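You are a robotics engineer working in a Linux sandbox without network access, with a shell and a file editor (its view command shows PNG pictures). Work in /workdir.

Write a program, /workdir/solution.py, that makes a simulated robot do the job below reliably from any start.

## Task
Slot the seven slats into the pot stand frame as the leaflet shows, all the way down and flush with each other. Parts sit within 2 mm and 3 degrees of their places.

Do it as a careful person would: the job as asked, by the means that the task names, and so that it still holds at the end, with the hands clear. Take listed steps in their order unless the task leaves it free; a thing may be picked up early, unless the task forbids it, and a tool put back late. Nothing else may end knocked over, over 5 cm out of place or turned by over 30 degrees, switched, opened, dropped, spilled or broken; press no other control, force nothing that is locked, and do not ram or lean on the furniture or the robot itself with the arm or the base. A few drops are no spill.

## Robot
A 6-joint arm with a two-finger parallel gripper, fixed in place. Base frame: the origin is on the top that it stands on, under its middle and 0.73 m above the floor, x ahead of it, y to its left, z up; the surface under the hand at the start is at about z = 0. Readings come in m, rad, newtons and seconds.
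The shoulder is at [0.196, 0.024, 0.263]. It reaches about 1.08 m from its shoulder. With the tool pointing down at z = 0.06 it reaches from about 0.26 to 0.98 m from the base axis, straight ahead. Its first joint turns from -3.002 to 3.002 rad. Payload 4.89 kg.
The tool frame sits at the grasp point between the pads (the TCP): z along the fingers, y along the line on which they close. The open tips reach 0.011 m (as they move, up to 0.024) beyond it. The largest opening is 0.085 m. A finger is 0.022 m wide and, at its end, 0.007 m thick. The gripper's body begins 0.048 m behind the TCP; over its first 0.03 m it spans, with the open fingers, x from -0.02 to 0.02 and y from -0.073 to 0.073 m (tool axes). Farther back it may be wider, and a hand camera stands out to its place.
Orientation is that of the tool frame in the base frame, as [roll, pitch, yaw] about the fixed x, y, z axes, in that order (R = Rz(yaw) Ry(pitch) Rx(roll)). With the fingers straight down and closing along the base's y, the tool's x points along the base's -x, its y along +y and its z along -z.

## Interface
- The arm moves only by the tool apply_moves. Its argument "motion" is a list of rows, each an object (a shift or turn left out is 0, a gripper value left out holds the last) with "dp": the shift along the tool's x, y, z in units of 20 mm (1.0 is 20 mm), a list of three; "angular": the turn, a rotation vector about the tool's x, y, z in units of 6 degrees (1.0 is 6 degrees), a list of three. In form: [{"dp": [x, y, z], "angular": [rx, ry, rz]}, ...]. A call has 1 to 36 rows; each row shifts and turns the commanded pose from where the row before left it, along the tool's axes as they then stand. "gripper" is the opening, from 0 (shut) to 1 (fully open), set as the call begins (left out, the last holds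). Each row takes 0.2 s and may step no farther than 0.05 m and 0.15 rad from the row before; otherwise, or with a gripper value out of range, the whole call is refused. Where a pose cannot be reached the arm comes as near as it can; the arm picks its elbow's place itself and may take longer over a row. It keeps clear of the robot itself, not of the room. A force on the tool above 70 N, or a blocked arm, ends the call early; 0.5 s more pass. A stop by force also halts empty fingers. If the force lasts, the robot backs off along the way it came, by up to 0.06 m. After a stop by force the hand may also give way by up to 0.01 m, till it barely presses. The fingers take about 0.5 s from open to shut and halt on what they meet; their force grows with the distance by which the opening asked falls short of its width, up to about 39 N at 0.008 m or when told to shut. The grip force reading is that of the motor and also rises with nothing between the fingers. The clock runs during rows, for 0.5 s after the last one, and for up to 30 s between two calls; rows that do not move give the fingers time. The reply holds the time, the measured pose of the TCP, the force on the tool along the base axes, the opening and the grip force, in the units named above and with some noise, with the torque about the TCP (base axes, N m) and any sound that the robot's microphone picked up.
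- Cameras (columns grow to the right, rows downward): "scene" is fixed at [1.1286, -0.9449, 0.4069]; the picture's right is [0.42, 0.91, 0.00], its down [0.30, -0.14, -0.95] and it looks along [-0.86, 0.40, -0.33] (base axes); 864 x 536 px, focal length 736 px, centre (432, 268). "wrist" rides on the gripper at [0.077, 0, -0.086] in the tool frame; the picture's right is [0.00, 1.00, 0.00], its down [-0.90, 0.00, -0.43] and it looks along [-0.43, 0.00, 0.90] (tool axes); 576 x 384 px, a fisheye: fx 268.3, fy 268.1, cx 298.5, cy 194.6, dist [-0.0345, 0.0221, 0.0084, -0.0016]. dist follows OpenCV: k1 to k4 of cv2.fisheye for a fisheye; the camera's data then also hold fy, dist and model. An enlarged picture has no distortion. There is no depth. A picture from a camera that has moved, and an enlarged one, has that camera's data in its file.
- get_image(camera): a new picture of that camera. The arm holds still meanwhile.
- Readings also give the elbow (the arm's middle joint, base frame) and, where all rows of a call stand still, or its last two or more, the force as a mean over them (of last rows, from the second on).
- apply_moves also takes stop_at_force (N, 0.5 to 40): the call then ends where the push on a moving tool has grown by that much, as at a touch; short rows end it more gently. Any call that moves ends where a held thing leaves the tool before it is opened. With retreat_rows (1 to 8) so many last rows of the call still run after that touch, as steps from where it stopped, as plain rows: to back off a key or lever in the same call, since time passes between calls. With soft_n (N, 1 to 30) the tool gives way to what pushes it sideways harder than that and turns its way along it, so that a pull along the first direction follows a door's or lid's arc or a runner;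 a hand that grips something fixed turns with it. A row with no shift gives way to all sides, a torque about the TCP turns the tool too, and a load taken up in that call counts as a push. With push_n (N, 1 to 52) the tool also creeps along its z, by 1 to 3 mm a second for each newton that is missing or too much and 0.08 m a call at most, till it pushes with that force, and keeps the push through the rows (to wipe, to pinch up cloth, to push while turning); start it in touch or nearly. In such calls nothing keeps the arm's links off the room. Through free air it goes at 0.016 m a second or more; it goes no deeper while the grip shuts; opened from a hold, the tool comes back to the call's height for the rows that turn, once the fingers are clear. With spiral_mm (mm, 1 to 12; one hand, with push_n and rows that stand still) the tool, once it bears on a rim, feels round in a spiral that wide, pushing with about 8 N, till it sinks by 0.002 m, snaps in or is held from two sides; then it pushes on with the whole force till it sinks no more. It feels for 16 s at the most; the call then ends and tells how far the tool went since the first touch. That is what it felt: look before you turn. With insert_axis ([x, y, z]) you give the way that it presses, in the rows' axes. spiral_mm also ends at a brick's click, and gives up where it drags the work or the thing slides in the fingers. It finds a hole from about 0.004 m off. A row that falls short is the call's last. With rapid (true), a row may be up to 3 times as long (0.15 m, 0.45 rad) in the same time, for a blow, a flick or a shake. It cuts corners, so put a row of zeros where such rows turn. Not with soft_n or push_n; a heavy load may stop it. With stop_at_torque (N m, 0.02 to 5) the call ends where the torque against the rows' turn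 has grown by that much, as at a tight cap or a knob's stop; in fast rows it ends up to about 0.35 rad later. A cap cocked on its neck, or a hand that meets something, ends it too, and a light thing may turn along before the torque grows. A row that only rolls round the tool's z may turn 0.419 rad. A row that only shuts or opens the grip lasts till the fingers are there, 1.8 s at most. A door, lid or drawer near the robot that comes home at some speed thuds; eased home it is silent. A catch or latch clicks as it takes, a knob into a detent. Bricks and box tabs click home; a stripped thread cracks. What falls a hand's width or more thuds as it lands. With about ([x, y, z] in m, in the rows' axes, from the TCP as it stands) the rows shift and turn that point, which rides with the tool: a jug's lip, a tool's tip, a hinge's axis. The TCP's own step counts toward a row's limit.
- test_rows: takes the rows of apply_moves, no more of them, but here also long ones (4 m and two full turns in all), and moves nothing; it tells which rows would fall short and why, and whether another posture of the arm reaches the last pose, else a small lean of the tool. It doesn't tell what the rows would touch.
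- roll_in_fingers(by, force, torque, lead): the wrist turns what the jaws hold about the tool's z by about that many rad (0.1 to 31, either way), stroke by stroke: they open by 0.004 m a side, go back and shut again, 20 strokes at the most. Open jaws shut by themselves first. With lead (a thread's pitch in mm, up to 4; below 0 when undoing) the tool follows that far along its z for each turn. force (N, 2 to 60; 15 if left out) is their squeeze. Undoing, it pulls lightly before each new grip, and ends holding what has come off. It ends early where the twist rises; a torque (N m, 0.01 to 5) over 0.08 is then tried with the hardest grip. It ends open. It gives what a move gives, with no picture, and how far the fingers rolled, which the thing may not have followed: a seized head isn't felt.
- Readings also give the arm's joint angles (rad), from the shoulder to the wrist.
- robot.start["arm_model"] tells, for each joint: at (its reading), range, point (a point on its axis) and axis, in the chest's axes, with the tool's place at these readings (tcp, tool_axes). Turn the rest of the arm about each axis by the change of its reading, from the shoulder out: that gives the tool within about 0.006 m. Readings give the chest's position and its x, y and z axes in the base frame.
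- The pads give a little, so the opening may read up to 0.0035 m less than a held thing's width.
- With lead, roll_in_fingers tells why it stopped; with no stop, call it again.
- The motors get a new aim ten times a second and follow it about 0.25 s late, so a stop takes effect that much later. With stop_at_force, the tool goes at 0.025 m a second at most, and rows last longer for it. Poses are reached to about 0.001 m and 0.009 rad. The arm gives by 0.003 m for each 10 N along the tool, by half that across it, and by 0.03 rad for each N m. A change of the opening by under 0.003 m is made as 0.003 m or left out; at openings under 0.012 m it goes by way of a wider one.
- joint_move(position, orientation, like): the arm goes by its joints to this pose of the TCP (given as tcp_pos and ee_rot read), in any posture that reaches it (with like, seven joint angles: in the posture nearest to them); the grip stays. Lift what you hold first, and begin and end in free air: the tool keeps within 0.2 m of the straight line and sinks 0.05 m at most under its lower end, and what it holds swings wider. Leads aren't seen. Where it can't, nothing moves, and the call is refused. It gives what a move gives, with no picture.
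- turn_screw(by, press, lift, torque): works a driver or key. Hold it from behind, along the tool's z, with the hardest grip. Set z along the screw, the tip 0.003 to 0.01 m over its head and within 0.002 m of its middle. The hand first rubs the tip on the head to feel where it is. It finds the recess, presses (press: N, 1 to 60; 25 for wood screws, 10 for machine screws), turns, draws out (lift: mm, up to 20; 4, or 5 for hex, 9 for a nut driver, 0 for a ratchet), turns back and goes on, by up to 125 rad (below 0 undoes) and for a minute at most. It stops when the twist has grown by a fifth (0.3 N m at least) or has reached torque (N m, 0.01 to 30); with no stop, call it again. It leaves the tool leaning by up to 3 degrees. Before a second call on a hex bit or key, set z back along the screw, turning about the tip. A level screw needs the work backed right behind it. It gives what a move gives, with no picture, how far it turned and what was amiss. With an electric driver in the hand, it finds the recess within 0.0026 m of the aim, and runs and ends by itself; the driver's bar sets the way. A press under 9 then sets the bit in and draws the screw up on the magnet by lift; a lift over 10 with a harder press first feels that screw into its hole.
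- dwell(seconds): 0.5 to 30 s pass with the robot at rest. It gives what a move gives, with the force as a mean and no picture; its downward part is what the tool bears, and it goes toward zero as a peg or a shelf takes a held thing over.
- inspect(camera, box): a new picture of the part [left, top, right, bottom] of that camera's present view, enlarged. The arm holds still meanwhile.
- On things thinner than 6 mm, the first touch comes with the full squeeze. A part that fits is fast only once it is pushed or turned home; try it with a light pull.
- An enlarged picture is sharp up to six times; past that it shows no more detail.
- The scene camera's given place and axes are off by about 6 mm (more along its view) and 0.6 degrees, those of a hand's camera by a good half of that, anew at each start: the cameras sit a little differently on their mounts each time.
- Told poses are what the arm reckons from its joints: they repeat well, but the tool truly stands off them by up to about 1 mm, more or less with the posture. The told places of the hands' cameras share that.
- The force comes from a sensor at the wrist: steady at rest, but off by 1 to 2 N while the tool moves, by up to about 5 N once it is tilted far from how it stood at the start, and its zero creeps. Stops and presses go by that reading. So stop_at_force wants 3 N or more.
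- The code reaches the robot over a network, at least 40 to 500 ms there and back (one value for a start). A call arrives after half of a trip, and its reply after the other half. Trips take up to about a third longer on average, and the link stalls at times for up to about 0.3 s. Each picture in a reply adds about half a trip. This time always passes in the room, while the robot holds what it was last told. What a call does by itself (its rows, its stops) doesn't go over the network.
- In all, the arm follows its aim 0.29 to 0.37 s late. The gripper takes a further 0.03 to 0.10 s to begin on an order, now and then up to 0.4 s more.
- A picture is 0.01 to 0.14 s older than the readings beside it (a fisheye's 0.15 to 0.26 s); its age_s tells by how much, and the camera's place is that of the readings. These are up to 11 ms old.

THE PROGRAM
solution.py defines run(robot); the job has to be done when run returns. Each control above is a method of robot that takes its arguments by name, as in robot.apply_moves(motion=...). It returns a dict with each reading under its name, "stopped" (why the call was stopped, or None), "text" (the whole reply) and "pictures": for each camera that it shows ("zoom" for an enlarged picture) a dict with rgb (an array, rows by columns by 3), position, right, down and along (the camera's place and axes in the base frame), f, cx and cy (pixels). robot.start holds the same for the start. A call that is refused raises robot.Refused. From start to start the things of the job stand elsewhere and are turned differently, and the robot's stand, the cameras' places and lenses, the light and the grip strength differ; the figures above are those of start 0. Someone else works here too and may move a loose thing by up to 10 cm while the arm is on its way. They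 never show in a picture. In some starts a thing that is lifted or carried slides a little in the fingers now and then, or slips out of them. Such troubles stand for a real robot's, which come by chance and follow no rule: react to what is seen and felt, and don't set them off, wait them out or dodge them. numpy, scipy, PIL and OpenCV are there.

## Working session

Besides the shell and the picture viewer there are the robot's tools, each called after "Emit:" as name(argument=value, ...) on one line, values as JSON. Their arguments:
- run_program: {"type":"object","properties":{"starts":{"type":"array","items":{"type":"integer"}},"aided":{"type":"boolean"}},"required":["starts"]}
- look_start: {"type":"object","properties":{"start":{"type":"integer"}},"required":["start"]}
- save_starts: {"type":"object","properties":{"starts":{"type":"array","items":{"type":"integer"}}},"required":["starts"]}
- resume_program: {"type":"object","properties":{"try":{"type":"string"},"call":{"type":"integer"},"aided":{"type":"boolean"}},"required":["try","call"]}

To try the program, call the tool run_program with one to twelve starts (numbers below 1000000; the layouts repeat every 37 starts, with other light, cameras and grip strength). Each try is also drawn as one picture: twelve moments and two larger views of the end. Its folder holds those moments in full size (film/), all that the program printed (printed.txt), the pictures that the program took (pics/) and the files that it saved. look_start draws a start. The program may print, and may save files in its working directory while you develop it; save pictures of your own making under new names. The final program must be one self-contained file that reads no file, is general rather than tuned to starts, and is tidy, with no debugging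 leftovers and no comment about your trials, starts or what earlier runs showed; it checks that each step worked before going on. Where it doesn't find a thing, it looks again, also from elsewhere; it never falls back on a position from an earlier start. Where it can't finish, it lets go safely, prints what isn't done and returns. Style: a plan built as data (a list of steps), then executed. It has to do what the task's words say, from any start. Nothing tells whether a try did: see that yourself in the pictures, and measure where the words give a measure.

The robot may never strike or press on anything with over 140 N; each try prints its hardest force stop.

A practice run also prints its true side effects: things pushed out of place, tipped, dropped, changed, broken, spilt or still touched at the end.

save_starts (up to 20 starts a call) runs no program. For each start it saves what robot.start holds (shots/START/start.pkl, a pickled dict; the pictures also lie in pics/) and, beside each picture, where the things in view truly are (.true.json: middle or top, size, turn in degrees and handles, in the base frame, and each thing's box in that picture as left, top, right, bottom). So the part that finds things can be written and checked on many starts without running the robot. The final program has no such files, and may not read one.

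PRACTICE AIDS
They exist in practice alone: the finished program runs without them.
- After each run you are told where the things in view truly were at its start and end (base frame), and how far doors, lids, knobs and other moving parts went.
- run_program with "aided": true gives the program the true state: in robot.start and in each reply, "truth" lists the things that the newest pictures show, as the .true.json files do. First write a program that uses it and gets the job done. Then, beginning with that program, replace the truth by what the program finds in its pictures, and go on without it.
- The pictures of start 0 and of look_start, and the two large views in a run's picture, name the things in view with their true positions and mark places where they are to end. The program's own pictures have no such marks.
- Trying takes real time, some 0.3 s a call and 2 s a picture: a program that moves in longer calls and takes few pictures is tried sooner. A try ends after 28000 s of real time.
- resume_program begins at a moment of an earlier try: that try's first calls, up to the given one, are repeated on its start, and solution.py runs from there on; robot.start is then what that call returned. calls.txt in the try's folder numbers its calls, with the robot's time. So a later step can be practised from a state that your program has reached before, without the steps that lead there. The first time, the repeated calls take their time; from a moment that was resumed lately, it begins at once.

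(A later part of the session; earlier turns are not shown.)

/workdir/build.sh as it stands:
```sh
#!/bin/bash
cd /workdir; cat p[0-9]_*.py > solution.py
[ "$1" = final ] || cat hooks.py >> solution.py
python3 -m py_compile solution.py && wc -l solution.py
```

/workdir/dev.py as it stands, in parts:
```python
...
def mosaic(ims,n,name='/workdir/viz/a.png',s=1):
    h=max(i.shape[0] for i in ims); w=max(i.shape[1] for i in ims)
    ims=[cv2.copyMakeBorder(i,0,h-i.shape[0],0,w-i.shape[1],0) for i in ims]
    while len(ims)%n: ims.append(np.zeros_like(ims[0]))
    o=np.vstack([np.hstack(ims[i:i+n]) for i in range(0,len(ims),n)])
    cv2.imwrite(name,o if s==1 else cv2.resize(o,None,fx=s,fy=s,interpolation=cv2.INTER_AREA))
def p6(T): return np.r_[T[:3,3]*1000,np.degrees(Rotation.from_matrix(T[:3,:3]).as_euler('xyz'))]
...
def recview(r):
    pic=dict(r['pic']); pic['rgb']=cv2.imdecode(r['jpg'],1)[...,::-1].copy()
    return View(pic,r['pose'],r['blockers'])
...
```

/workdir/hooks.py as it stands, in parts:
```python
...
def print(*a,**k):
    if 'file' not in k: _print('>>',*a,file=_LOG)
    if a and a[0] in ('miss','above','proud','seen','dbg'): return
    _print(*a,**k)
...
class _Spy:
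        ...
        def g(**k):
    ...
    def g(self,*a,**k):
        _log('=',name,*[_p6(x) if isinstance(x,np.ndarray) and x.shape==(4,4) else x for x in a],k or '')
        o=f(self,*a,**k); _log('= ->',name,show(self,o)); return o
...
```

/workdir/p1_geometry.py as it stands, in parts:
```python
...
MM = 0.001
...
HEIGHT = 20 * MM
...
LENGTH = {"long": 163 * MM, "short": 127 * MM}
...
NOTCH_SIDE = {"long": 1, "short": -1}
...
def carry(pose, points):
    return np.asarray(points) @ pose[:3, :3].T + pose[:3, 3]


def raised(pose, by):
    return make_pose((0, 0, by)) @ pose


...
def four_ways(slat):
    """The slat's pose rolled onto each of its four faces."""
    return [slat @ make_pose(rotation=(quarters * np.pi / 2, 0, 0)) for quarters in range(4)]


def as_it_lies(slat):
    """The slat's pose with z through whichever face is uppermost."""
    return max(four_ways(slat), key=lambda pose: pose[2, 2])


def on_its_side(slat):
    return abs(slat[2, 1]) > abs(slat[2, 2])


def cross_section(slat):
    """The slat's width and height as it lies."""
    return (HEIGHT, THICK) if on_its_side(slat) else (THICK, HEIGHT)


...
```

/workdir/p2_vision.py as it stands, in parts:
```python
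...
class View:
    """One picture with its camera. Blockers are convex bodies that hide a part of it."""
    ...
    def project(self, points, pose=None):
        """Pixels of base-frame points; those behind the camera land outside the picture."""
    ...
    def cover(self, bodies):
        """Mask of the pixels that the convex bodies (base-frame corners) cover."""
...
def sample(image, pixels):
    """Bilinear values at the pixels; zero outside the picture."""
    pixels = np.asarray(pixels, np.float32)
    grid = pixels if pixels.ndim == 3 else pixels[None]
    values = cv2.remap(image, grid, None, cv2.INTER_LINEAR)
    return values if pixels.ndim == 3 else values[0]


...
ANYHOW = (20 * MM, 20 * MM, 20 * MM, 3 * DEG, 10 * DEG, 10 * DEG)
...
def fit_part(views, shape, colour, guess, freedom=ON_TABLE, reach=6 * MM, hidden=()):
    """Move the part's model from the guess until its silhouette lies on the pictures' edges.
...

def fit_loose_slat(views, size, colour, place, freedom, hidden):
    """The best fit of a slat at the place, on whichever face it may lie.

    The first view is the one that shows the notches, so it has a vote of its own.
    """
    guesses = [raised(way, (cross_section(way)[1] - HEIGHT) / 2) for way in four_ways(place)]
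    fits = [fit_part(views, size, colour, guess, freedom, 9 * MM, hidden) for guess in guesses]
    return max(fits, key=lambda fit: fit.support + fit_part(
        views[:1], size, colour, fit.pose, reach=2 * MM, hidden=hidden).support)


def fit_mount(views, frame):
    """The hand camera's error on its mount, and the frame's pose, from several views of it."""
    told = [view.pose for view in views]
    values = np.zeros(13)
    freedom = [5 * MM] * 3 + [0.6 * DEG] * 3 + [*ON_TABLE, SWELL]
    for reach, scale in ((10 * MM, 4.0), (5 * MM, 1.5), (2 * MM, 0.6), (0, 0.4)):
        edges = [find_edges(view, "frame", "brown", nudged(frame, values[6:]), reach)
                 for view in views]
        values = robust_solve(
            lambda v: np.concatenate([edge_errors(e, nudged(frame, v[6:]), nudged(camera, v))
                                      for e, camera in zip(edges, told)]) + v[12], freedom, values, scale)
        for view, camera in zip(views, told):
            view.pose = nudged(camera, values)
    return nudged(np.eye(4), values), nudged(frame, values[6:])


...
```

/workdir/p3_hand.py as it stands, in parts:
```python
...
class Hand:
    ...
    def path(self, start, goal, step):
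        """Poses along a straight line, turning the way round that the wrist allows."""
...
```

```bash
cd /workdir && sed -n '124,153p' runs/039_start123/log.txt | cut -c1-190; sed -n '425,449p' runs/039_start123/log.txt | grep "fit\|view" | cut -c1-150; cat t20.py
```

```text
  #56 127.5 rise z=110.1 lean=0 err [ 0.08 -0.06 -0.1   0.03 -0.11 -0.08] F [0.0, 0.8, -0.2] M [-0.1, 0.01, 0.0] w 21.1  
  test every row is in reach
  #58 129.7 look_along z=109.6 lean=0 err [ 0.25  0.04  0.4  -0.02 -0.11  0.06] F [-0.3, 0.6, 0.6] M [-0.08, -0.03, -0.02] w 85.3  
  view 18 look_along look_closely
  test every row is in reach
  #61 132.5 look_along z=110.2 lean=0 err [ 0.44  0.22 -0.2  -0.02 -0.11  0.06] F [-0.7, 0.3, -0.5] M [-0.02, -0.08, 0.0] w 85.3  
  view 19 look_along look_closely
    places long red [(0.67, 445, -488, 144), (0.21, 325, -484, 36), (0.17, 357, -492, 12), (0.14, 375, -494, 3), (0.05, 457, -502, 144), (0.04, 429, -478, 139)]
    places long red [(0.75, 439, -488, 144), (0.21, 349, -490, 15), (0.21, 325, -484, 36), (0.17, 367, -494, 7), (0.07, 387, -498, 176), (0.0, 401, -510, 168)]
    places long red [(0.18, 321, -486, 36), (0.12, 343, -488, 19), (0.12, 365, -494, 7), (0.09, 431, -484, 144), (0.07, 387, -498, 176), (0.0, 405, -504, 168)]
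    places long red [(0.67, 445, -488, 144), (0.21, 325, -484, 36), (0.17, 357, -492, 12), (0.14, 375, -494, 3), (0.05, 457, -502, 144), (0.04, 429, -478, 139)]
    places long red [(0.75, 439, -488, 144), (0.21, 349, -490, 15), (0.21, 325, -484, 36), (0.17, 367, -494, 7), (0.07, 387, -498, 176), (0.0, 401, -510, 168)]
    places long red [(0.18, 321, -486, 36), (0.12, 343, -488, 19), (0.12, 365, -494, 7), (0.09, 431, -484, 144), (0.07, 387, -498, 176), (0.0, 405, -504, 168)]
    fit fit_loose_slat long red sup 0.78 [0.92 1.   1.   0.86] n 339 at [ 441.5  -489.01   10.35    1.38    0.11  143.4 ] chg [ -1.8   -0.87 -13.65   1.38   0.11  -0.6 ]
    fit fit_loose_slat long red sup 0.48 [0.09 0.8  0.57 0.56] n 221 at [ 444.   -486.08    8.76   92.02    0.13  143.39] chg [ -2.1  -11.24   4.71   2.02  -0.61  -0.13]
    fit fit_loose_slat long red sup 0.84 [1.   1.   0.9  0.92] n 341 at [ 441.58 -488.99    9.66 -178.82    0.08  143.37] chg [-1.86  0.94 14.34  1.18 -0.08  0.63]
    fit fit_loose_slat long red sup 0.61 [0.54 0.71 0.57 0.66] n 213 at [ 439.12 -492.56   13.26  -88.02   -0.27  143.42] chg [-1.97  6.74  3.4   1.98  0.58 -0.27]
    fit <lambda> long red sup 0.72 [1.   1.   1.   0.71] n 151 at [ 441.37 -488.97   10.21    1.38    0.12  143.33] chg [ 0.14  0.04 -0.14 -0.    0.   -0.08]
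    fit <lambda> long red sup 0.46 [0.   0.75 0.69 0.29] n 115 at [ 443.54 -486.37    9.62   92.02    0.14  143.09] chg [ 0.19  0.84 -0.53  0.   -0.29 -0.  ]
    fit <lambda> long red sup 0.74 [0.83 1.   0.69 0.83] n 151 at [ 441.33 -488.93    9.96 -178.82    0.08  143.32] chg [ 0.24 -0.12 -0.3   0.    0.    0.05]
    fit <lambda> long red sup 0.56 [0.43 0.86 0.74 0.2 ] n 106 at [ 439.04 -492.49   13.36  -88.02   -0.27  143.42] chg [ 0.11 -0.1  -0.    0.    0.    0.  ]
    fit fit_loose_slat long red sup 0.78 [0.92 1.   1.   0.86] n 339 at [ 441.5  -489.01   10.34    1.38    0.11  143.4 ] chg [ 3.05  2.66  0.34  1.38  0.11 -0.6 ]
    fit fit_loose_slat long red sup 0.48 [0.   0.8  0.57 0.55] n 219 at [ 444.   -486.09    8.77   92.12    0.14  143.38] chg [ 2.74  2.77  1.17  2.12 -0.62 -0.14]
    fit fit_loose_slat long red sup 0.84 [1.   1.   0.9  0.92] n 341 at [ 441.58 -488.98    9.65 -178.83    0.08  143.37] chg [ 3.   -2.59  0.35  1.17 -0.08  0.63]
    fit fit_loose_slat long red sup 0.61 [0.54 0.71 0.57 0.66] n 213 at [ 439.12 -492.56   13.26  -88.02   -0.27  143.42] chg [ 2.89 -7.26  6.93  1.98  0.58 -0.27]
    fit <lambda> long red sup 0.71 [0.83 1.   1.   0.67] n 151 at [ 441.36 -488.94   10.22    1.38    0.12  143.34] chg [ 0.15  0.03 -0.12  0.    0.   -0.07]
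    fit <lambda> long red sup 0.46 [0.   0.75 0.68 0.29] n 116 at [ 443.54 -486.36    9.59   92.11    0.15  143.1 ] chg [ 0.21  0.8  -0.52 -0.   -0.29 -0.  ]
    fit <lambda> long red sup 0.74 [0.83 1.   0.69 0.83] n 151 at [ 441.33 -488.92    9.94 -178.83    0.08  143.32] chg [ 0.24 -0.11 -0.29 -0.    0.    0.05]
    fit <lambda> long red sup 0.56 [0.43 0.86 0.74 0.2 ] n 106 at [ 439.04 -492.49   13.36  -88.02   -0.27  143.42] chg [ 0.11 -0.1   0.    0.    0.    0.  ]
= -> look_closely [ 441.58 -488.99   10.    180.      0.    143.37]
  view 35 look_along look_closely
    fit fit_loose_slat long red sup 0.87 [0.92 1.   0.99 0.87] n 340 at [ 431.94 -481.41    9.94    2.01    0.11  146.26] chg [ -1.91  -1.01 -14.06   
    fit fit_loose_slat long red sup 0.49 [0.   0.8  0.57 0.55] n 224 at [ 434.18 -478.37    8.46   93.     -0.21  146.22] chg [ -2.2  -11.54   4.77   
    fit fit_loose_slat long red sup 0.83 [0.92 1.   0.92 0.91] n 344 at [ 432.07 -481.41    9.69 -178.36    0.14  146.26] chg [-2.01  1.08 14.31  1.64
    fit fit_loose_slat long red sup 0.61 [0.54 0.73 0.58 0.66] n 217 at [ 429.59 -484.94   13.58  -88.64   -0.2   146.27] chg [-1.78  6.42  3.22  1.36
    fit <lambda> long red sup 0.71 [0.67 1.   1.   0.72] n 152 at [ 431.81 -481.35    9.89    2.01    0.11  146.19] chg [ 0.15  0.02 -0.06  0.    0.  
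    fit <lambda> long red sup 0.43 [0.   0.75 0.66 0.28] n 133 at [ 433.35 -479.1     9.61   93.     -0.17  145.51] chg [ 0.29  1.1  -1.12 -0.   -0.71
    fit <lambda> long red sup 0.73 [0.83 1.   0.74 0.83] n 153 at [ 431.68 -481.34   10.1  -178.36    0.14  146.22] chg [ 0.37 -0.17 -0.41 -0.    0.  
    fit <lambda> long red sup 0.56 [0.43 0.86 0.75 0.22] n 108 at [ 429.63 -484.78   13.34  -88.64   -0.2   146.32] chg [ 0.06  0.23 -0.16 -0.   -0.05
    fit fit_loose_slat long red sup 0.87 [0.92 1.   0.99 0.87] n 340 at [ 431.94 -481.41    9.94    2.      0.11  146.26] chg [ 3.18  2.17 -0.06  2.  
    fit fit_loose_slat long red sup 0.49 [0.   0.8  0.58 0.55] n 224 at [ 434.19 -478.37    8.45   92.97   -0.21  146.23] chg [ 2.88  2.45  1.6   2.96
    fit fit_loose_slat long red sup 0.83 [0.92 1.   0.92 0.91] n 344 at [ 432.07 -481.41    9.7  -178.37    0.14  146.26] chg [ 3.08 -2.1   0.3   1.63
    fit fit_loose_slat long red sup 0.61 [0.54 0.73 0.58 0.66] n 217 at [ 429.6  -484.94   13.58  -88.65   -0.2   146.27] chg [ 3.3  -7.58  6.4   1.35
    fit <lambda> long red sup 0.71 [0.67 1.   1.   0.72] n 152 at [ 431.81 -481.34    9.89    2.      0.11  146.19] chg [ 0.15  0.01 -0.06 -0.    0.  
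    fit <lambda> long red sup 0.43 [0.   0.75 0.67 0.28] n 133 at [ 433.43 -478.93    9.28   92.97   -0.17  145.61] chg [ 0.33  0.78 -0.93 -0.   -0.62
    fit <lambda> long red sup 0.72 [0.67 1.   0.72 0.83] n 152 at [ 431.67 -481.36   10.08 -178.37    0.14  146.21] chg [ 0.35 -0.2  -0.38 -0.    0.  
    fit <lambda> long red sup 0.56 [0.43 0.86 0.75 0.22] n 108 at [ 429.63 -484.78   13.34  -88.65   -0.2   146.32] chg [ 0.06  0.23 -0.16  0.   -0.05
from dev import *
ims=[]
for a in sys.argv[1:]:
    run,n,*k=a.split(':'); r=loadrec(run)[int(n)]; v=recview(r)
    fs=[r['fits'][int(i)] for i in k]
    f=[(s,Fit(p,sup,None,[find_edges(v,s,c,p,0,kw.get('hidden',()))])) for s,c,g,aa,kw,p,sup in fs]
    K=float(os.environ.get('K',1.2))
    ims+= [draw(v,f,K),cv2.resize(layers(v),None,fx=K,fy=K)]
mosaic(ims,int(os.environ.get('N',2)))
```

```bash
cd /workdir && K=1 python3 t20.py 039_start123:18:0 039_start123:19:0
```

```text
(no output)
```

View /workdir/viz/a.png

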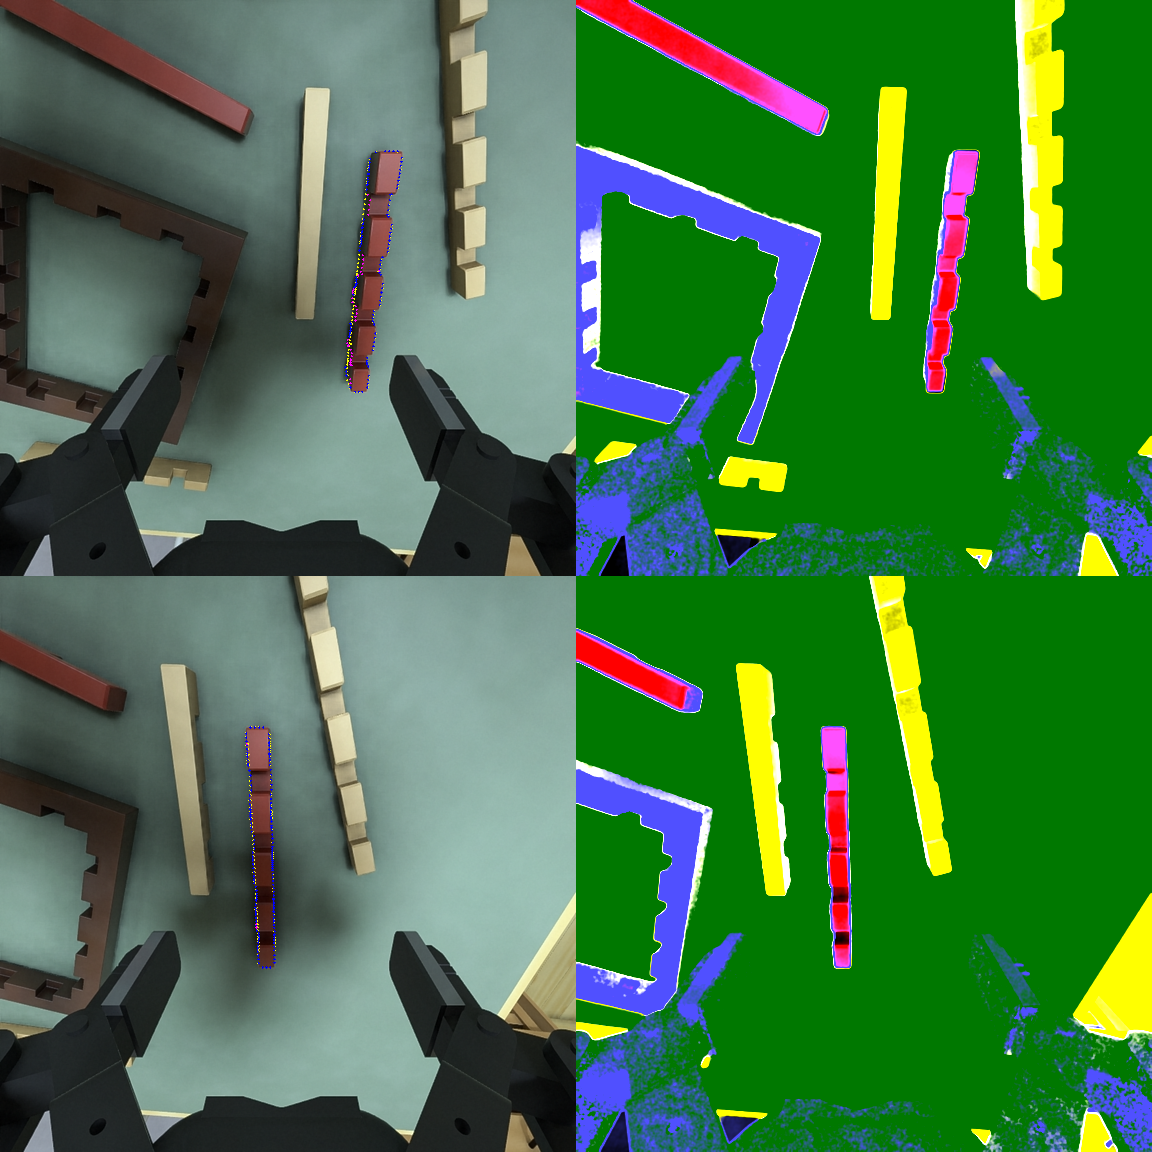

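```bash
cd /workdir && cat > t39.py <<'E'
from dev import *
def rough(views,size,slat):
    half=LENGTH[size]/2-6*MM
    line=carry(as_it_lies(slat),np.linspace((-half,0,HEIGHT/2),(half,0,HEIGHT/2),int(2*half/MM)))
    steps=[]
    for view in views:
        px=view.project(line); sh=np.log(sample(view.rgb,px)[:,0]+10); cl=sample(view.clear,px)>0.9
        steps.append(np.abs(sh[3:]-sh[:-3])[cl[3:]&cl[:-3]])
    s=np.concatenate(steps)
    return (np.percentile(s,88) if len(s) else np.nan),len(s)
out=[]
for d in sorted(glob.glob('runs/0[123]*')):
    if int(d[5:8])<19 or not os.path.exists(d+'/rec.pkl'): continue
    try: R=pickle.load(open(d+'/rec.pkl','rb'))
    except Exception: continue
    for i,r in enumerate(R):
        F=[f for f in r['fits'] if f[0]!='frame']
        if r['who']!='look_along' or len(F)<4: continue
        best=max(F,key=lambda f:f[6])
        if best[6]<0.45 or on_its_side(best[5]): continue
        pic=dict(r['pic']); rgb=cv2.imdecode(r['jpg'],1)[...,::-1].astype(np.float32)
        v=View.__new__(View); v.pose=r['pose']; v.focal=np.array([pic['f']]*2); v.centre=np.array([pic['cx'],pic['cy']])-.5; v.fisheye=None; v.rgb=rgb; v.clear=1-v.cover(r['blockers'])
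        x,n=rough([v],best[0],best[5])
        out.append((float(x),n,bool(NOTCH_SIDE[best[0]]*best[5][2,2]>0),d[5:],i,best[0],best[1],round(float(best[6]),2),round(best[5][2,3]*1000)))
pickle.dump(out,open('viz/rough.pkl','wb'))
for col in ('red','pale'):
  for up in (True,False):
    L=sorted(o for o in out if o[2]==up and o[6]==col); print(col,'notches up' if up else 'smooth',len(L),np.round(np.percentile([o[0] for o in L],[0,1,5,50,95,99,100]),3).tolist())
    for o in (L[:7] if up else L[::-1][:9]): print('    ',round(o[0],3),*o[1:])
E
timeout 570 python3 t39.py
```

```text
red notches up 134 [0.265, 0.281, 0.3, 0.362, 0.427, 0.444, 0.453]
     0.265 148 True 021_start35 24 long red 0.93 11
     0.28 148 True 021_start28 20 long red 0.93 11
     0.282 148 True 019_start11 23 long red 0.87 11
     0.291 148 True 025_start27 26 long red 0.96 10
     0.293 148 True 020_start26 17 long red 0.97 26
     0.296 148 True 019_start11 24 long red 0.87 11
     0.298 148 True 028_start16 18 long red 0.87 10
red smooth 197 [0.016, 0.019, 0.022, 0.037, 0.391, 0.44, 0.458]
     0.458 148 False 039_start123 19 long red 0.84 10
     0.444 148 False 039_start123 27 long red 0.87 9
     0.44 148 False 039_start123 23 long red 0.83 10
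     0.439 148 False 023_start36 10 long red 0.85 10
     0.418 148 False 021_start30 16 long red 0.91 29
     0.414 148 False 021_start30 20 long red 0.85 10
     0.398 148 False 024_start19 27 long red 0.84 10
     0.394 148 False 039_start123 22 long red 0.83 10
     0.393 148 False 039_start123 16 long red 0.85 11
pale notches up 179 [0.008, 0.024, 0.278, 0.33, 0.402, 0.428, 0.449]
     0.008 112 True 029_start34 50 short pale 0.74 15
     0.012 112 True 029_start34 57 short pale 0.73 15
     0.027 112 True 029_start34 49 short pale 0.74 15
     0.031 112 True 029_start34 56 short pale 0.73 15
     0.054 112 True 021_start35 59 short pale 0.84 17
     0.231 148 True 020_start28 47 long pale 0.72 12
     0.258 148 True 039_start114 13 long pale 0.91 11
pale smooth 205 [0.005, 0.01, 0.015, 0.03, 0.057, 0.448, 0.545]
     0.545 148 False 025_start3 37 long pale 0.68 17
     0.508 148 False 020_start28 147 long pale 0.59 1
     0.451 148 False 025_start3 38 long pale 0.68 17
     0.36 148 False 028_start13 30 long pale 0.81 9
     0.359 148 False 028_start13 29 long pale 0.81 9
     0.32 112 False 020_start28 243 short pale 0.94 18
     0.301 148 False 025_start5 58 long pale 0.86 10
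     0.252 112 False 020_start28 244 short pale 0.94 18
     0.065 112 False 025_start27 64 short pale 0.96 30
```

```bash
cd /workdir && cat > t40.py <<'E'
from dev import *
out=pickle.load(open('viz/rough.pkl','rb'))
bad=[o for o in out if (o[0]>0.15)!=o[2]]; seen=set(); ims=[]
print(len(bad),len(out), sorted(round(o[0],2) for o in out if 0.06<o[0]<0.27))
for o in bad:
    if (o[3],o[5],o[6]) in seen: continue
    seen.add((o[3],o[5],o[6])); r=pickle.load(open(f'runs/{o[3]}/rec.pkl','rb'))[o[4]]; v=recview(r)
    best=max([f for f in r['fits'] if f[0]!='frame'],key=lambda f:f[6]); c=v.project(best[5][:3,3]).astype(int)
    im=cv2.copyMakeBorder(v.rgb[...,::-1].astype(np.uint8),200,200,200,200,0)[c[1]+20:c[1]+360,c[0]+130:c[0]+270].copy()
    cv2.putText(im,'%.2f %s'%(o[0],o[3][:3]+'_'+o[3][9:]),(2,14),0,.45,(0,255,255),1); cv2.circle(im,(70,180),2,(255,0,0),-1); ims.append(im)
mosaic(ims,7)
E
python3 t40.py
```

```text
45 715 [0.06, 0.06, 0.06, 0.06, 0.07, 0.1, 0.13, 0.23, 0.25, 0.26, 0.26, 0.26, 0.26]
```

View /workdir/viz/a.png

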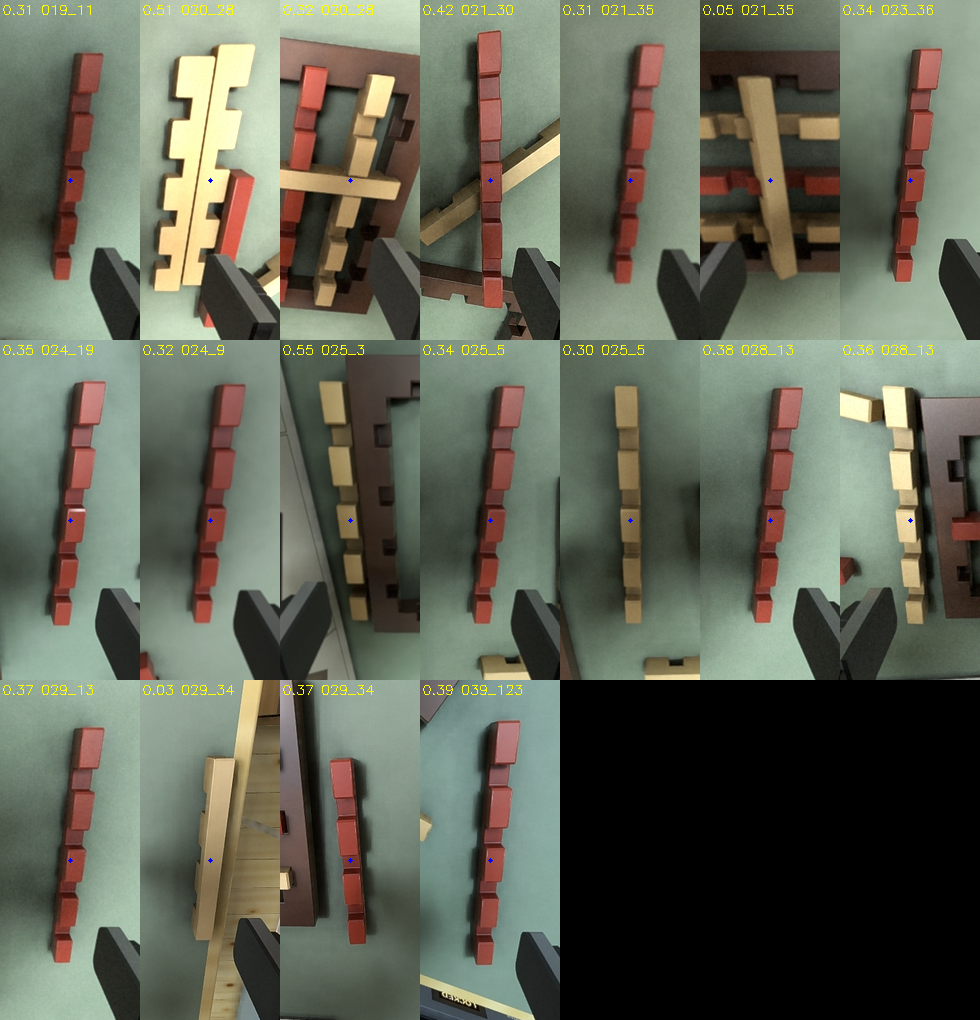

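```bash
cd /workdir && cat > t41.py <<'E'
from dev import *
out=pickle.load(open('viz/rough.pkl','rb')); ims=[]
for o in [o for o in out if 0.066<o[0]<0.24 or (o[3]=='020_start28' and o[4]==243)]:
    print(o); r=pickle.load(open(f'runs/{o[3]}/rec.pkl','rb'))[o[4]]; v=recview(r)
    best=max([f for f in r['fits'] if f[0]!='frame'],key=lambda f:f[6]); print(p6(best[5])); half=LENGTH[best[0]]/2-6*MM
    im=v.rgb[...,::-1].astype(np.uint8).copy()
    for p in v.project(carry(as_it_lies(best[5]),np.linspace((-half,0,HEIGHT/2),(half,0,HEIGHT/2),30))): cv2.circle(im,tuple(p.astype(int)),1,(255,0,0),-1)
    ims.append(im)
mosaic(ims,2,s=0.8)
E
python3 t41.py
```

```text
(0.2305111140012741, 148, True, '020_start28', 47, 'long', 'pale', 0.72, 12)
[ 330.83 -631.09   11.54    2.89   -1.16  136.67]
(0.32028669118881226, 112, False, '020_start28', 243, 'short', 'pale', 0.94, 18)
[ 294.06 -737.54   17.55   -0.99    0.13   53.75]
(0.07057291269302368, 112, False, '025_start27', 85, 'short', 'red', 0.99, 9)
[ 448.38 -435.1     9.42    0.      0.     81.99]
(0.12927858531475067, 148, False, '029_start11', 15, 'long', 'red', 0.56, 11)
[ 527.92 -674.12   10.51 -179.41   -0.53  114.84]
(0.09744052588939667, 148, False, '029_start11', 16, 'long', 'red', 0.56, 11)
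[ 527.92 -674.12   10.51 -179.41   -0.53  114.84]
```

View /workdir/viz/a.png

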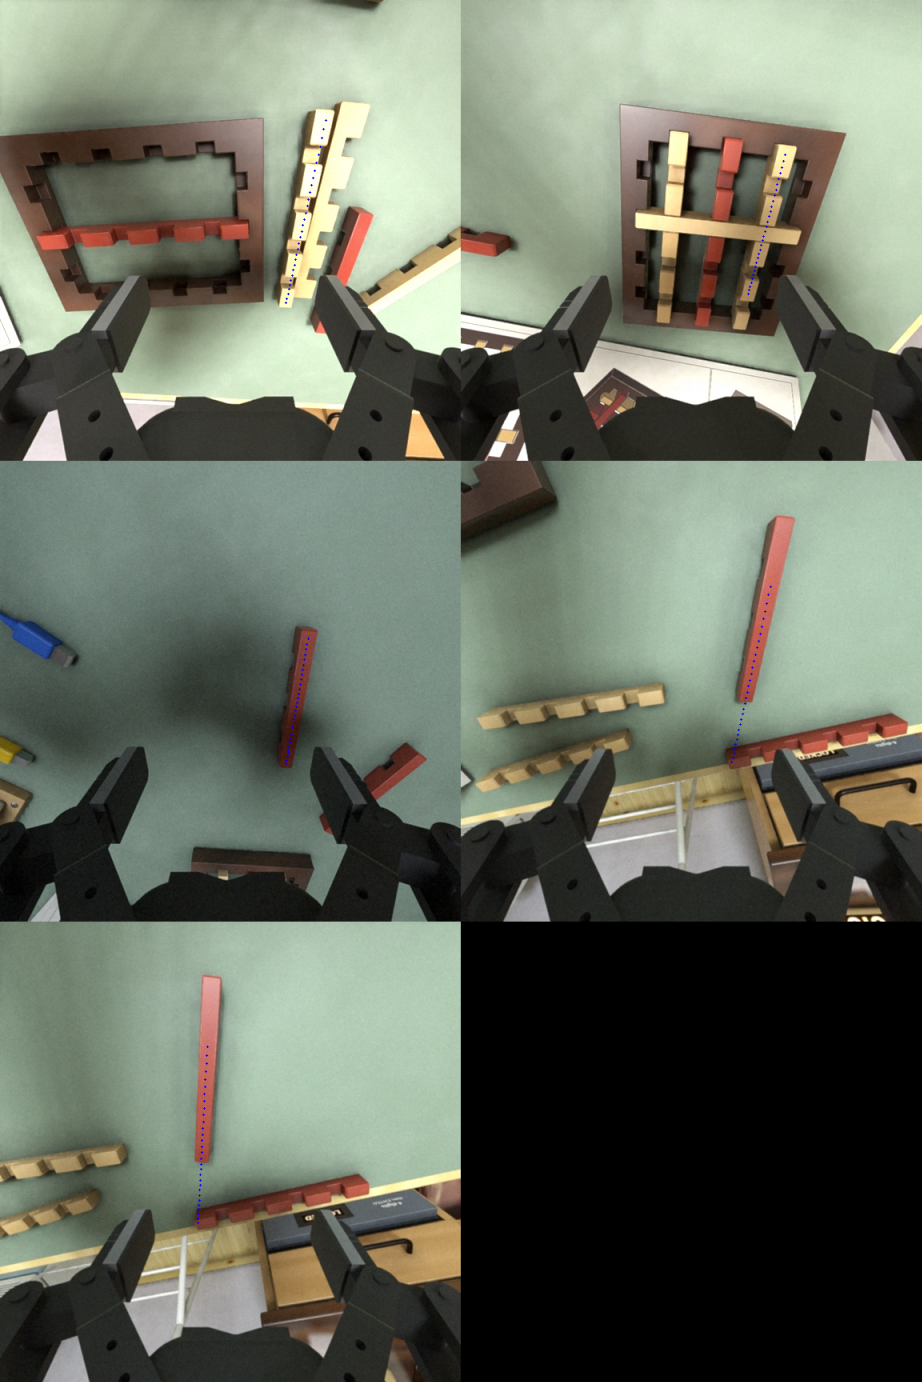

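```bash
cd /workdir && python3 - <<'E'
p=open('p2_vision.py').read()
old=p[p.index('def fit_loose_slat('):p.index('def fit_mount(')]
new='''def top_disagrees(views, size, slat):
    """Whether a standing slat's top is smooth where the pose has its notches, or the other way round."""
    half = LENGTH[size] / 2 - 6 * MM
    line = carry(as_it_lies(slat), np.linspace((-half, 0, HEIGHT / 2), (half, 0, HEIGHT / 2), int(2 * half / MM)))
    steps = []
    for view in views:
        pixels = view.project(line)
        shade, clear = np.log(sample(view.rgb, pixels)[:, 0] + 10), sample(view.clear, pixels) > 0.9
        steps.extend(np.abs(shade[3:] - shade[:-3])[clear[3:] & clear[:-3]])
    if on_its_side(slat) or not steps:
        return False
    return (np.percentile(steps, 88) > 0.15) != (NOTCH_SIDE[size] * slat[2, 2] > 0)


def fit_loose_slat(views, size, colour, place, freedom, hidden):
    """The best fit of a slat at the place, on whichever face it may lie.

    The first view is the one that shows the notches in the silhouette, so it has a vote of its own.
    """
    def merit(fit):
        first = fit_part(views[:1], size, colour, fit.pose, reach=2 * MM, hidden=hidden)
        return fit.support + first.support - 0.4 * top_disagrees(views, size, fit.pose)

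    guesses = [raised(way, (cross_section(way)[1] - HEIGHT) / 2) for way in four_ways(place)]
    return max((fit_part(views, size, colour, guess, freedom, 9 * MM, hidden) for guess in guesses), key=merit)


'''
p=p.replace(old,new); open('p2_vision.py','w').write(p)
E
./build.sh
cat > t42.py <<'E'
from dev import *
# replay recorded close looks: which face is chosen now, and by what margin
import collections
res=[]
for d in sorted(glob.glob('runs/0[23]*')):
    if int(d[5:8])<23 or not os.path.exists(d+'/rec.pkl'): continue
    R=pickle.load(open(d+'/rec.pkl','rb'))
    for i,r in enumerate(R[:-1]):
        if r['who']!='look_along' or R[i+1]['who']!='look_along': continue
        F=R[i+1]['fits']
        if len(F)<4 or F[0][3][0]!=ANYHOW or len(F)>12: continue
        G=r['fits']; k=[j for j,g in enumerate(G) if g[5] is F[0][5] or np.allclose(g[5],F[0][5])]
        if not k: continue
        if len(G)<k[0]+8: continue
        first=G[k[0]+4:k[0]+8]; F=F[:4]
        vs=[]
        for q in (r,R[i+1]):
            pic=q['pic']; v=View.__new__(View); v.pose=q['pose']; v.focal=np.array([pic['f']]*2); v.centre=np.array([pic['cx'],pic['cy']])-.5; v.fisheye=None; v.rgb=cv2.imdecode(q['jpg'],1)[...,::-1].astype(np.float32); v.clear=1-v.cover(q['blockers']); vs.append(v)
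        old=np.array([f[6]+g[6] for f,g in zip(F,first)]); new=old-0.4*np.array([top_disagrees(vs,f[0],f[5]) for f in F])
        if F[new.argmax()][6]>0.45: res.append((float(np.sort(new)[-1]-np.sort(new)[-2]),float(np.sort(old)[-1]-np.sort(old)[-2]),int(old.argmax()),int(new.argmax()),d[5:],i,F[0][0],F[0][1],np.round(new,2).tolist()))
print(len(res),'changed',[(r[4],r[5],r[2],r[3]) for r in res if r[2]!=r[3]])
print('old margins <0.15:',sum(r[1]<.15 for r in res),'new:',sum(r[0]<.15 for r in res))
for r in sorted(res)[:10]: print(round(r[0],2),r[3:])
E
timeout 560 python3 t42.py
```

```text
1498 solution.py
164 changed [('025_start3', 37, 2, 0), ('025_start5', 20, 2, 0), ('028_start13', 29, 2, 0), ('029_start10', 43, 2, 0), ('029_start34', 49, 2, 0), ('029_start34', 56, 2, 0), ('039_start123', 15, 2, 0), ('039_start123', 18, 2, 0), ('039_start123', 22, 2, 0), ('039_start123', 26, 2, 0)]
old margins <0.15: 28 new: 6
0.09 (0, '029_start10', 43, 'short', 'pale', [1.1, 0.62, 0.75, 1.01])
0.1 (0, '029_start34', 56, 'short', 'pale', [1.09, 0.62, 0.79, 0.99])
0.13 (3, '028_start17', 20, 'long', 'red', [0.8, 1.39, 1.43, 1.56])
0.14 (0, '029_start34', 49, 'short', 'pale', [1.15, 0.63, 0.8, 1.01])
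0.14 (3, '029_start34', 96, 'short', 'red', [0.83, 1.39, 1.34, 1.53])
0.14 (0, '025_start3', 37, 'long', 'pale', [1.25, 1.11, 0.92, 0.91])
0.15 (1, '024_start14', 15, 'long', 'red', [1.43, 1.58, 0.42, 1.27])
0.16 (3, '025_start5', 18, 'long', 'red', [0.82, 1.35, 1.42, 1.58])
0.23 (3, '028_start3', 36, 'long', 'pale', [1.12, 1.35, 0.66, 1.58])
0.23 (3, '028_start3', 31, 'long', 'pale', [1.03, 1.29, 0.62, 1.52])
```

```bash
cd /workdir && ./build.sh && cp p[1-4]_*.py bak/
```

```text
1498 solution.py
```

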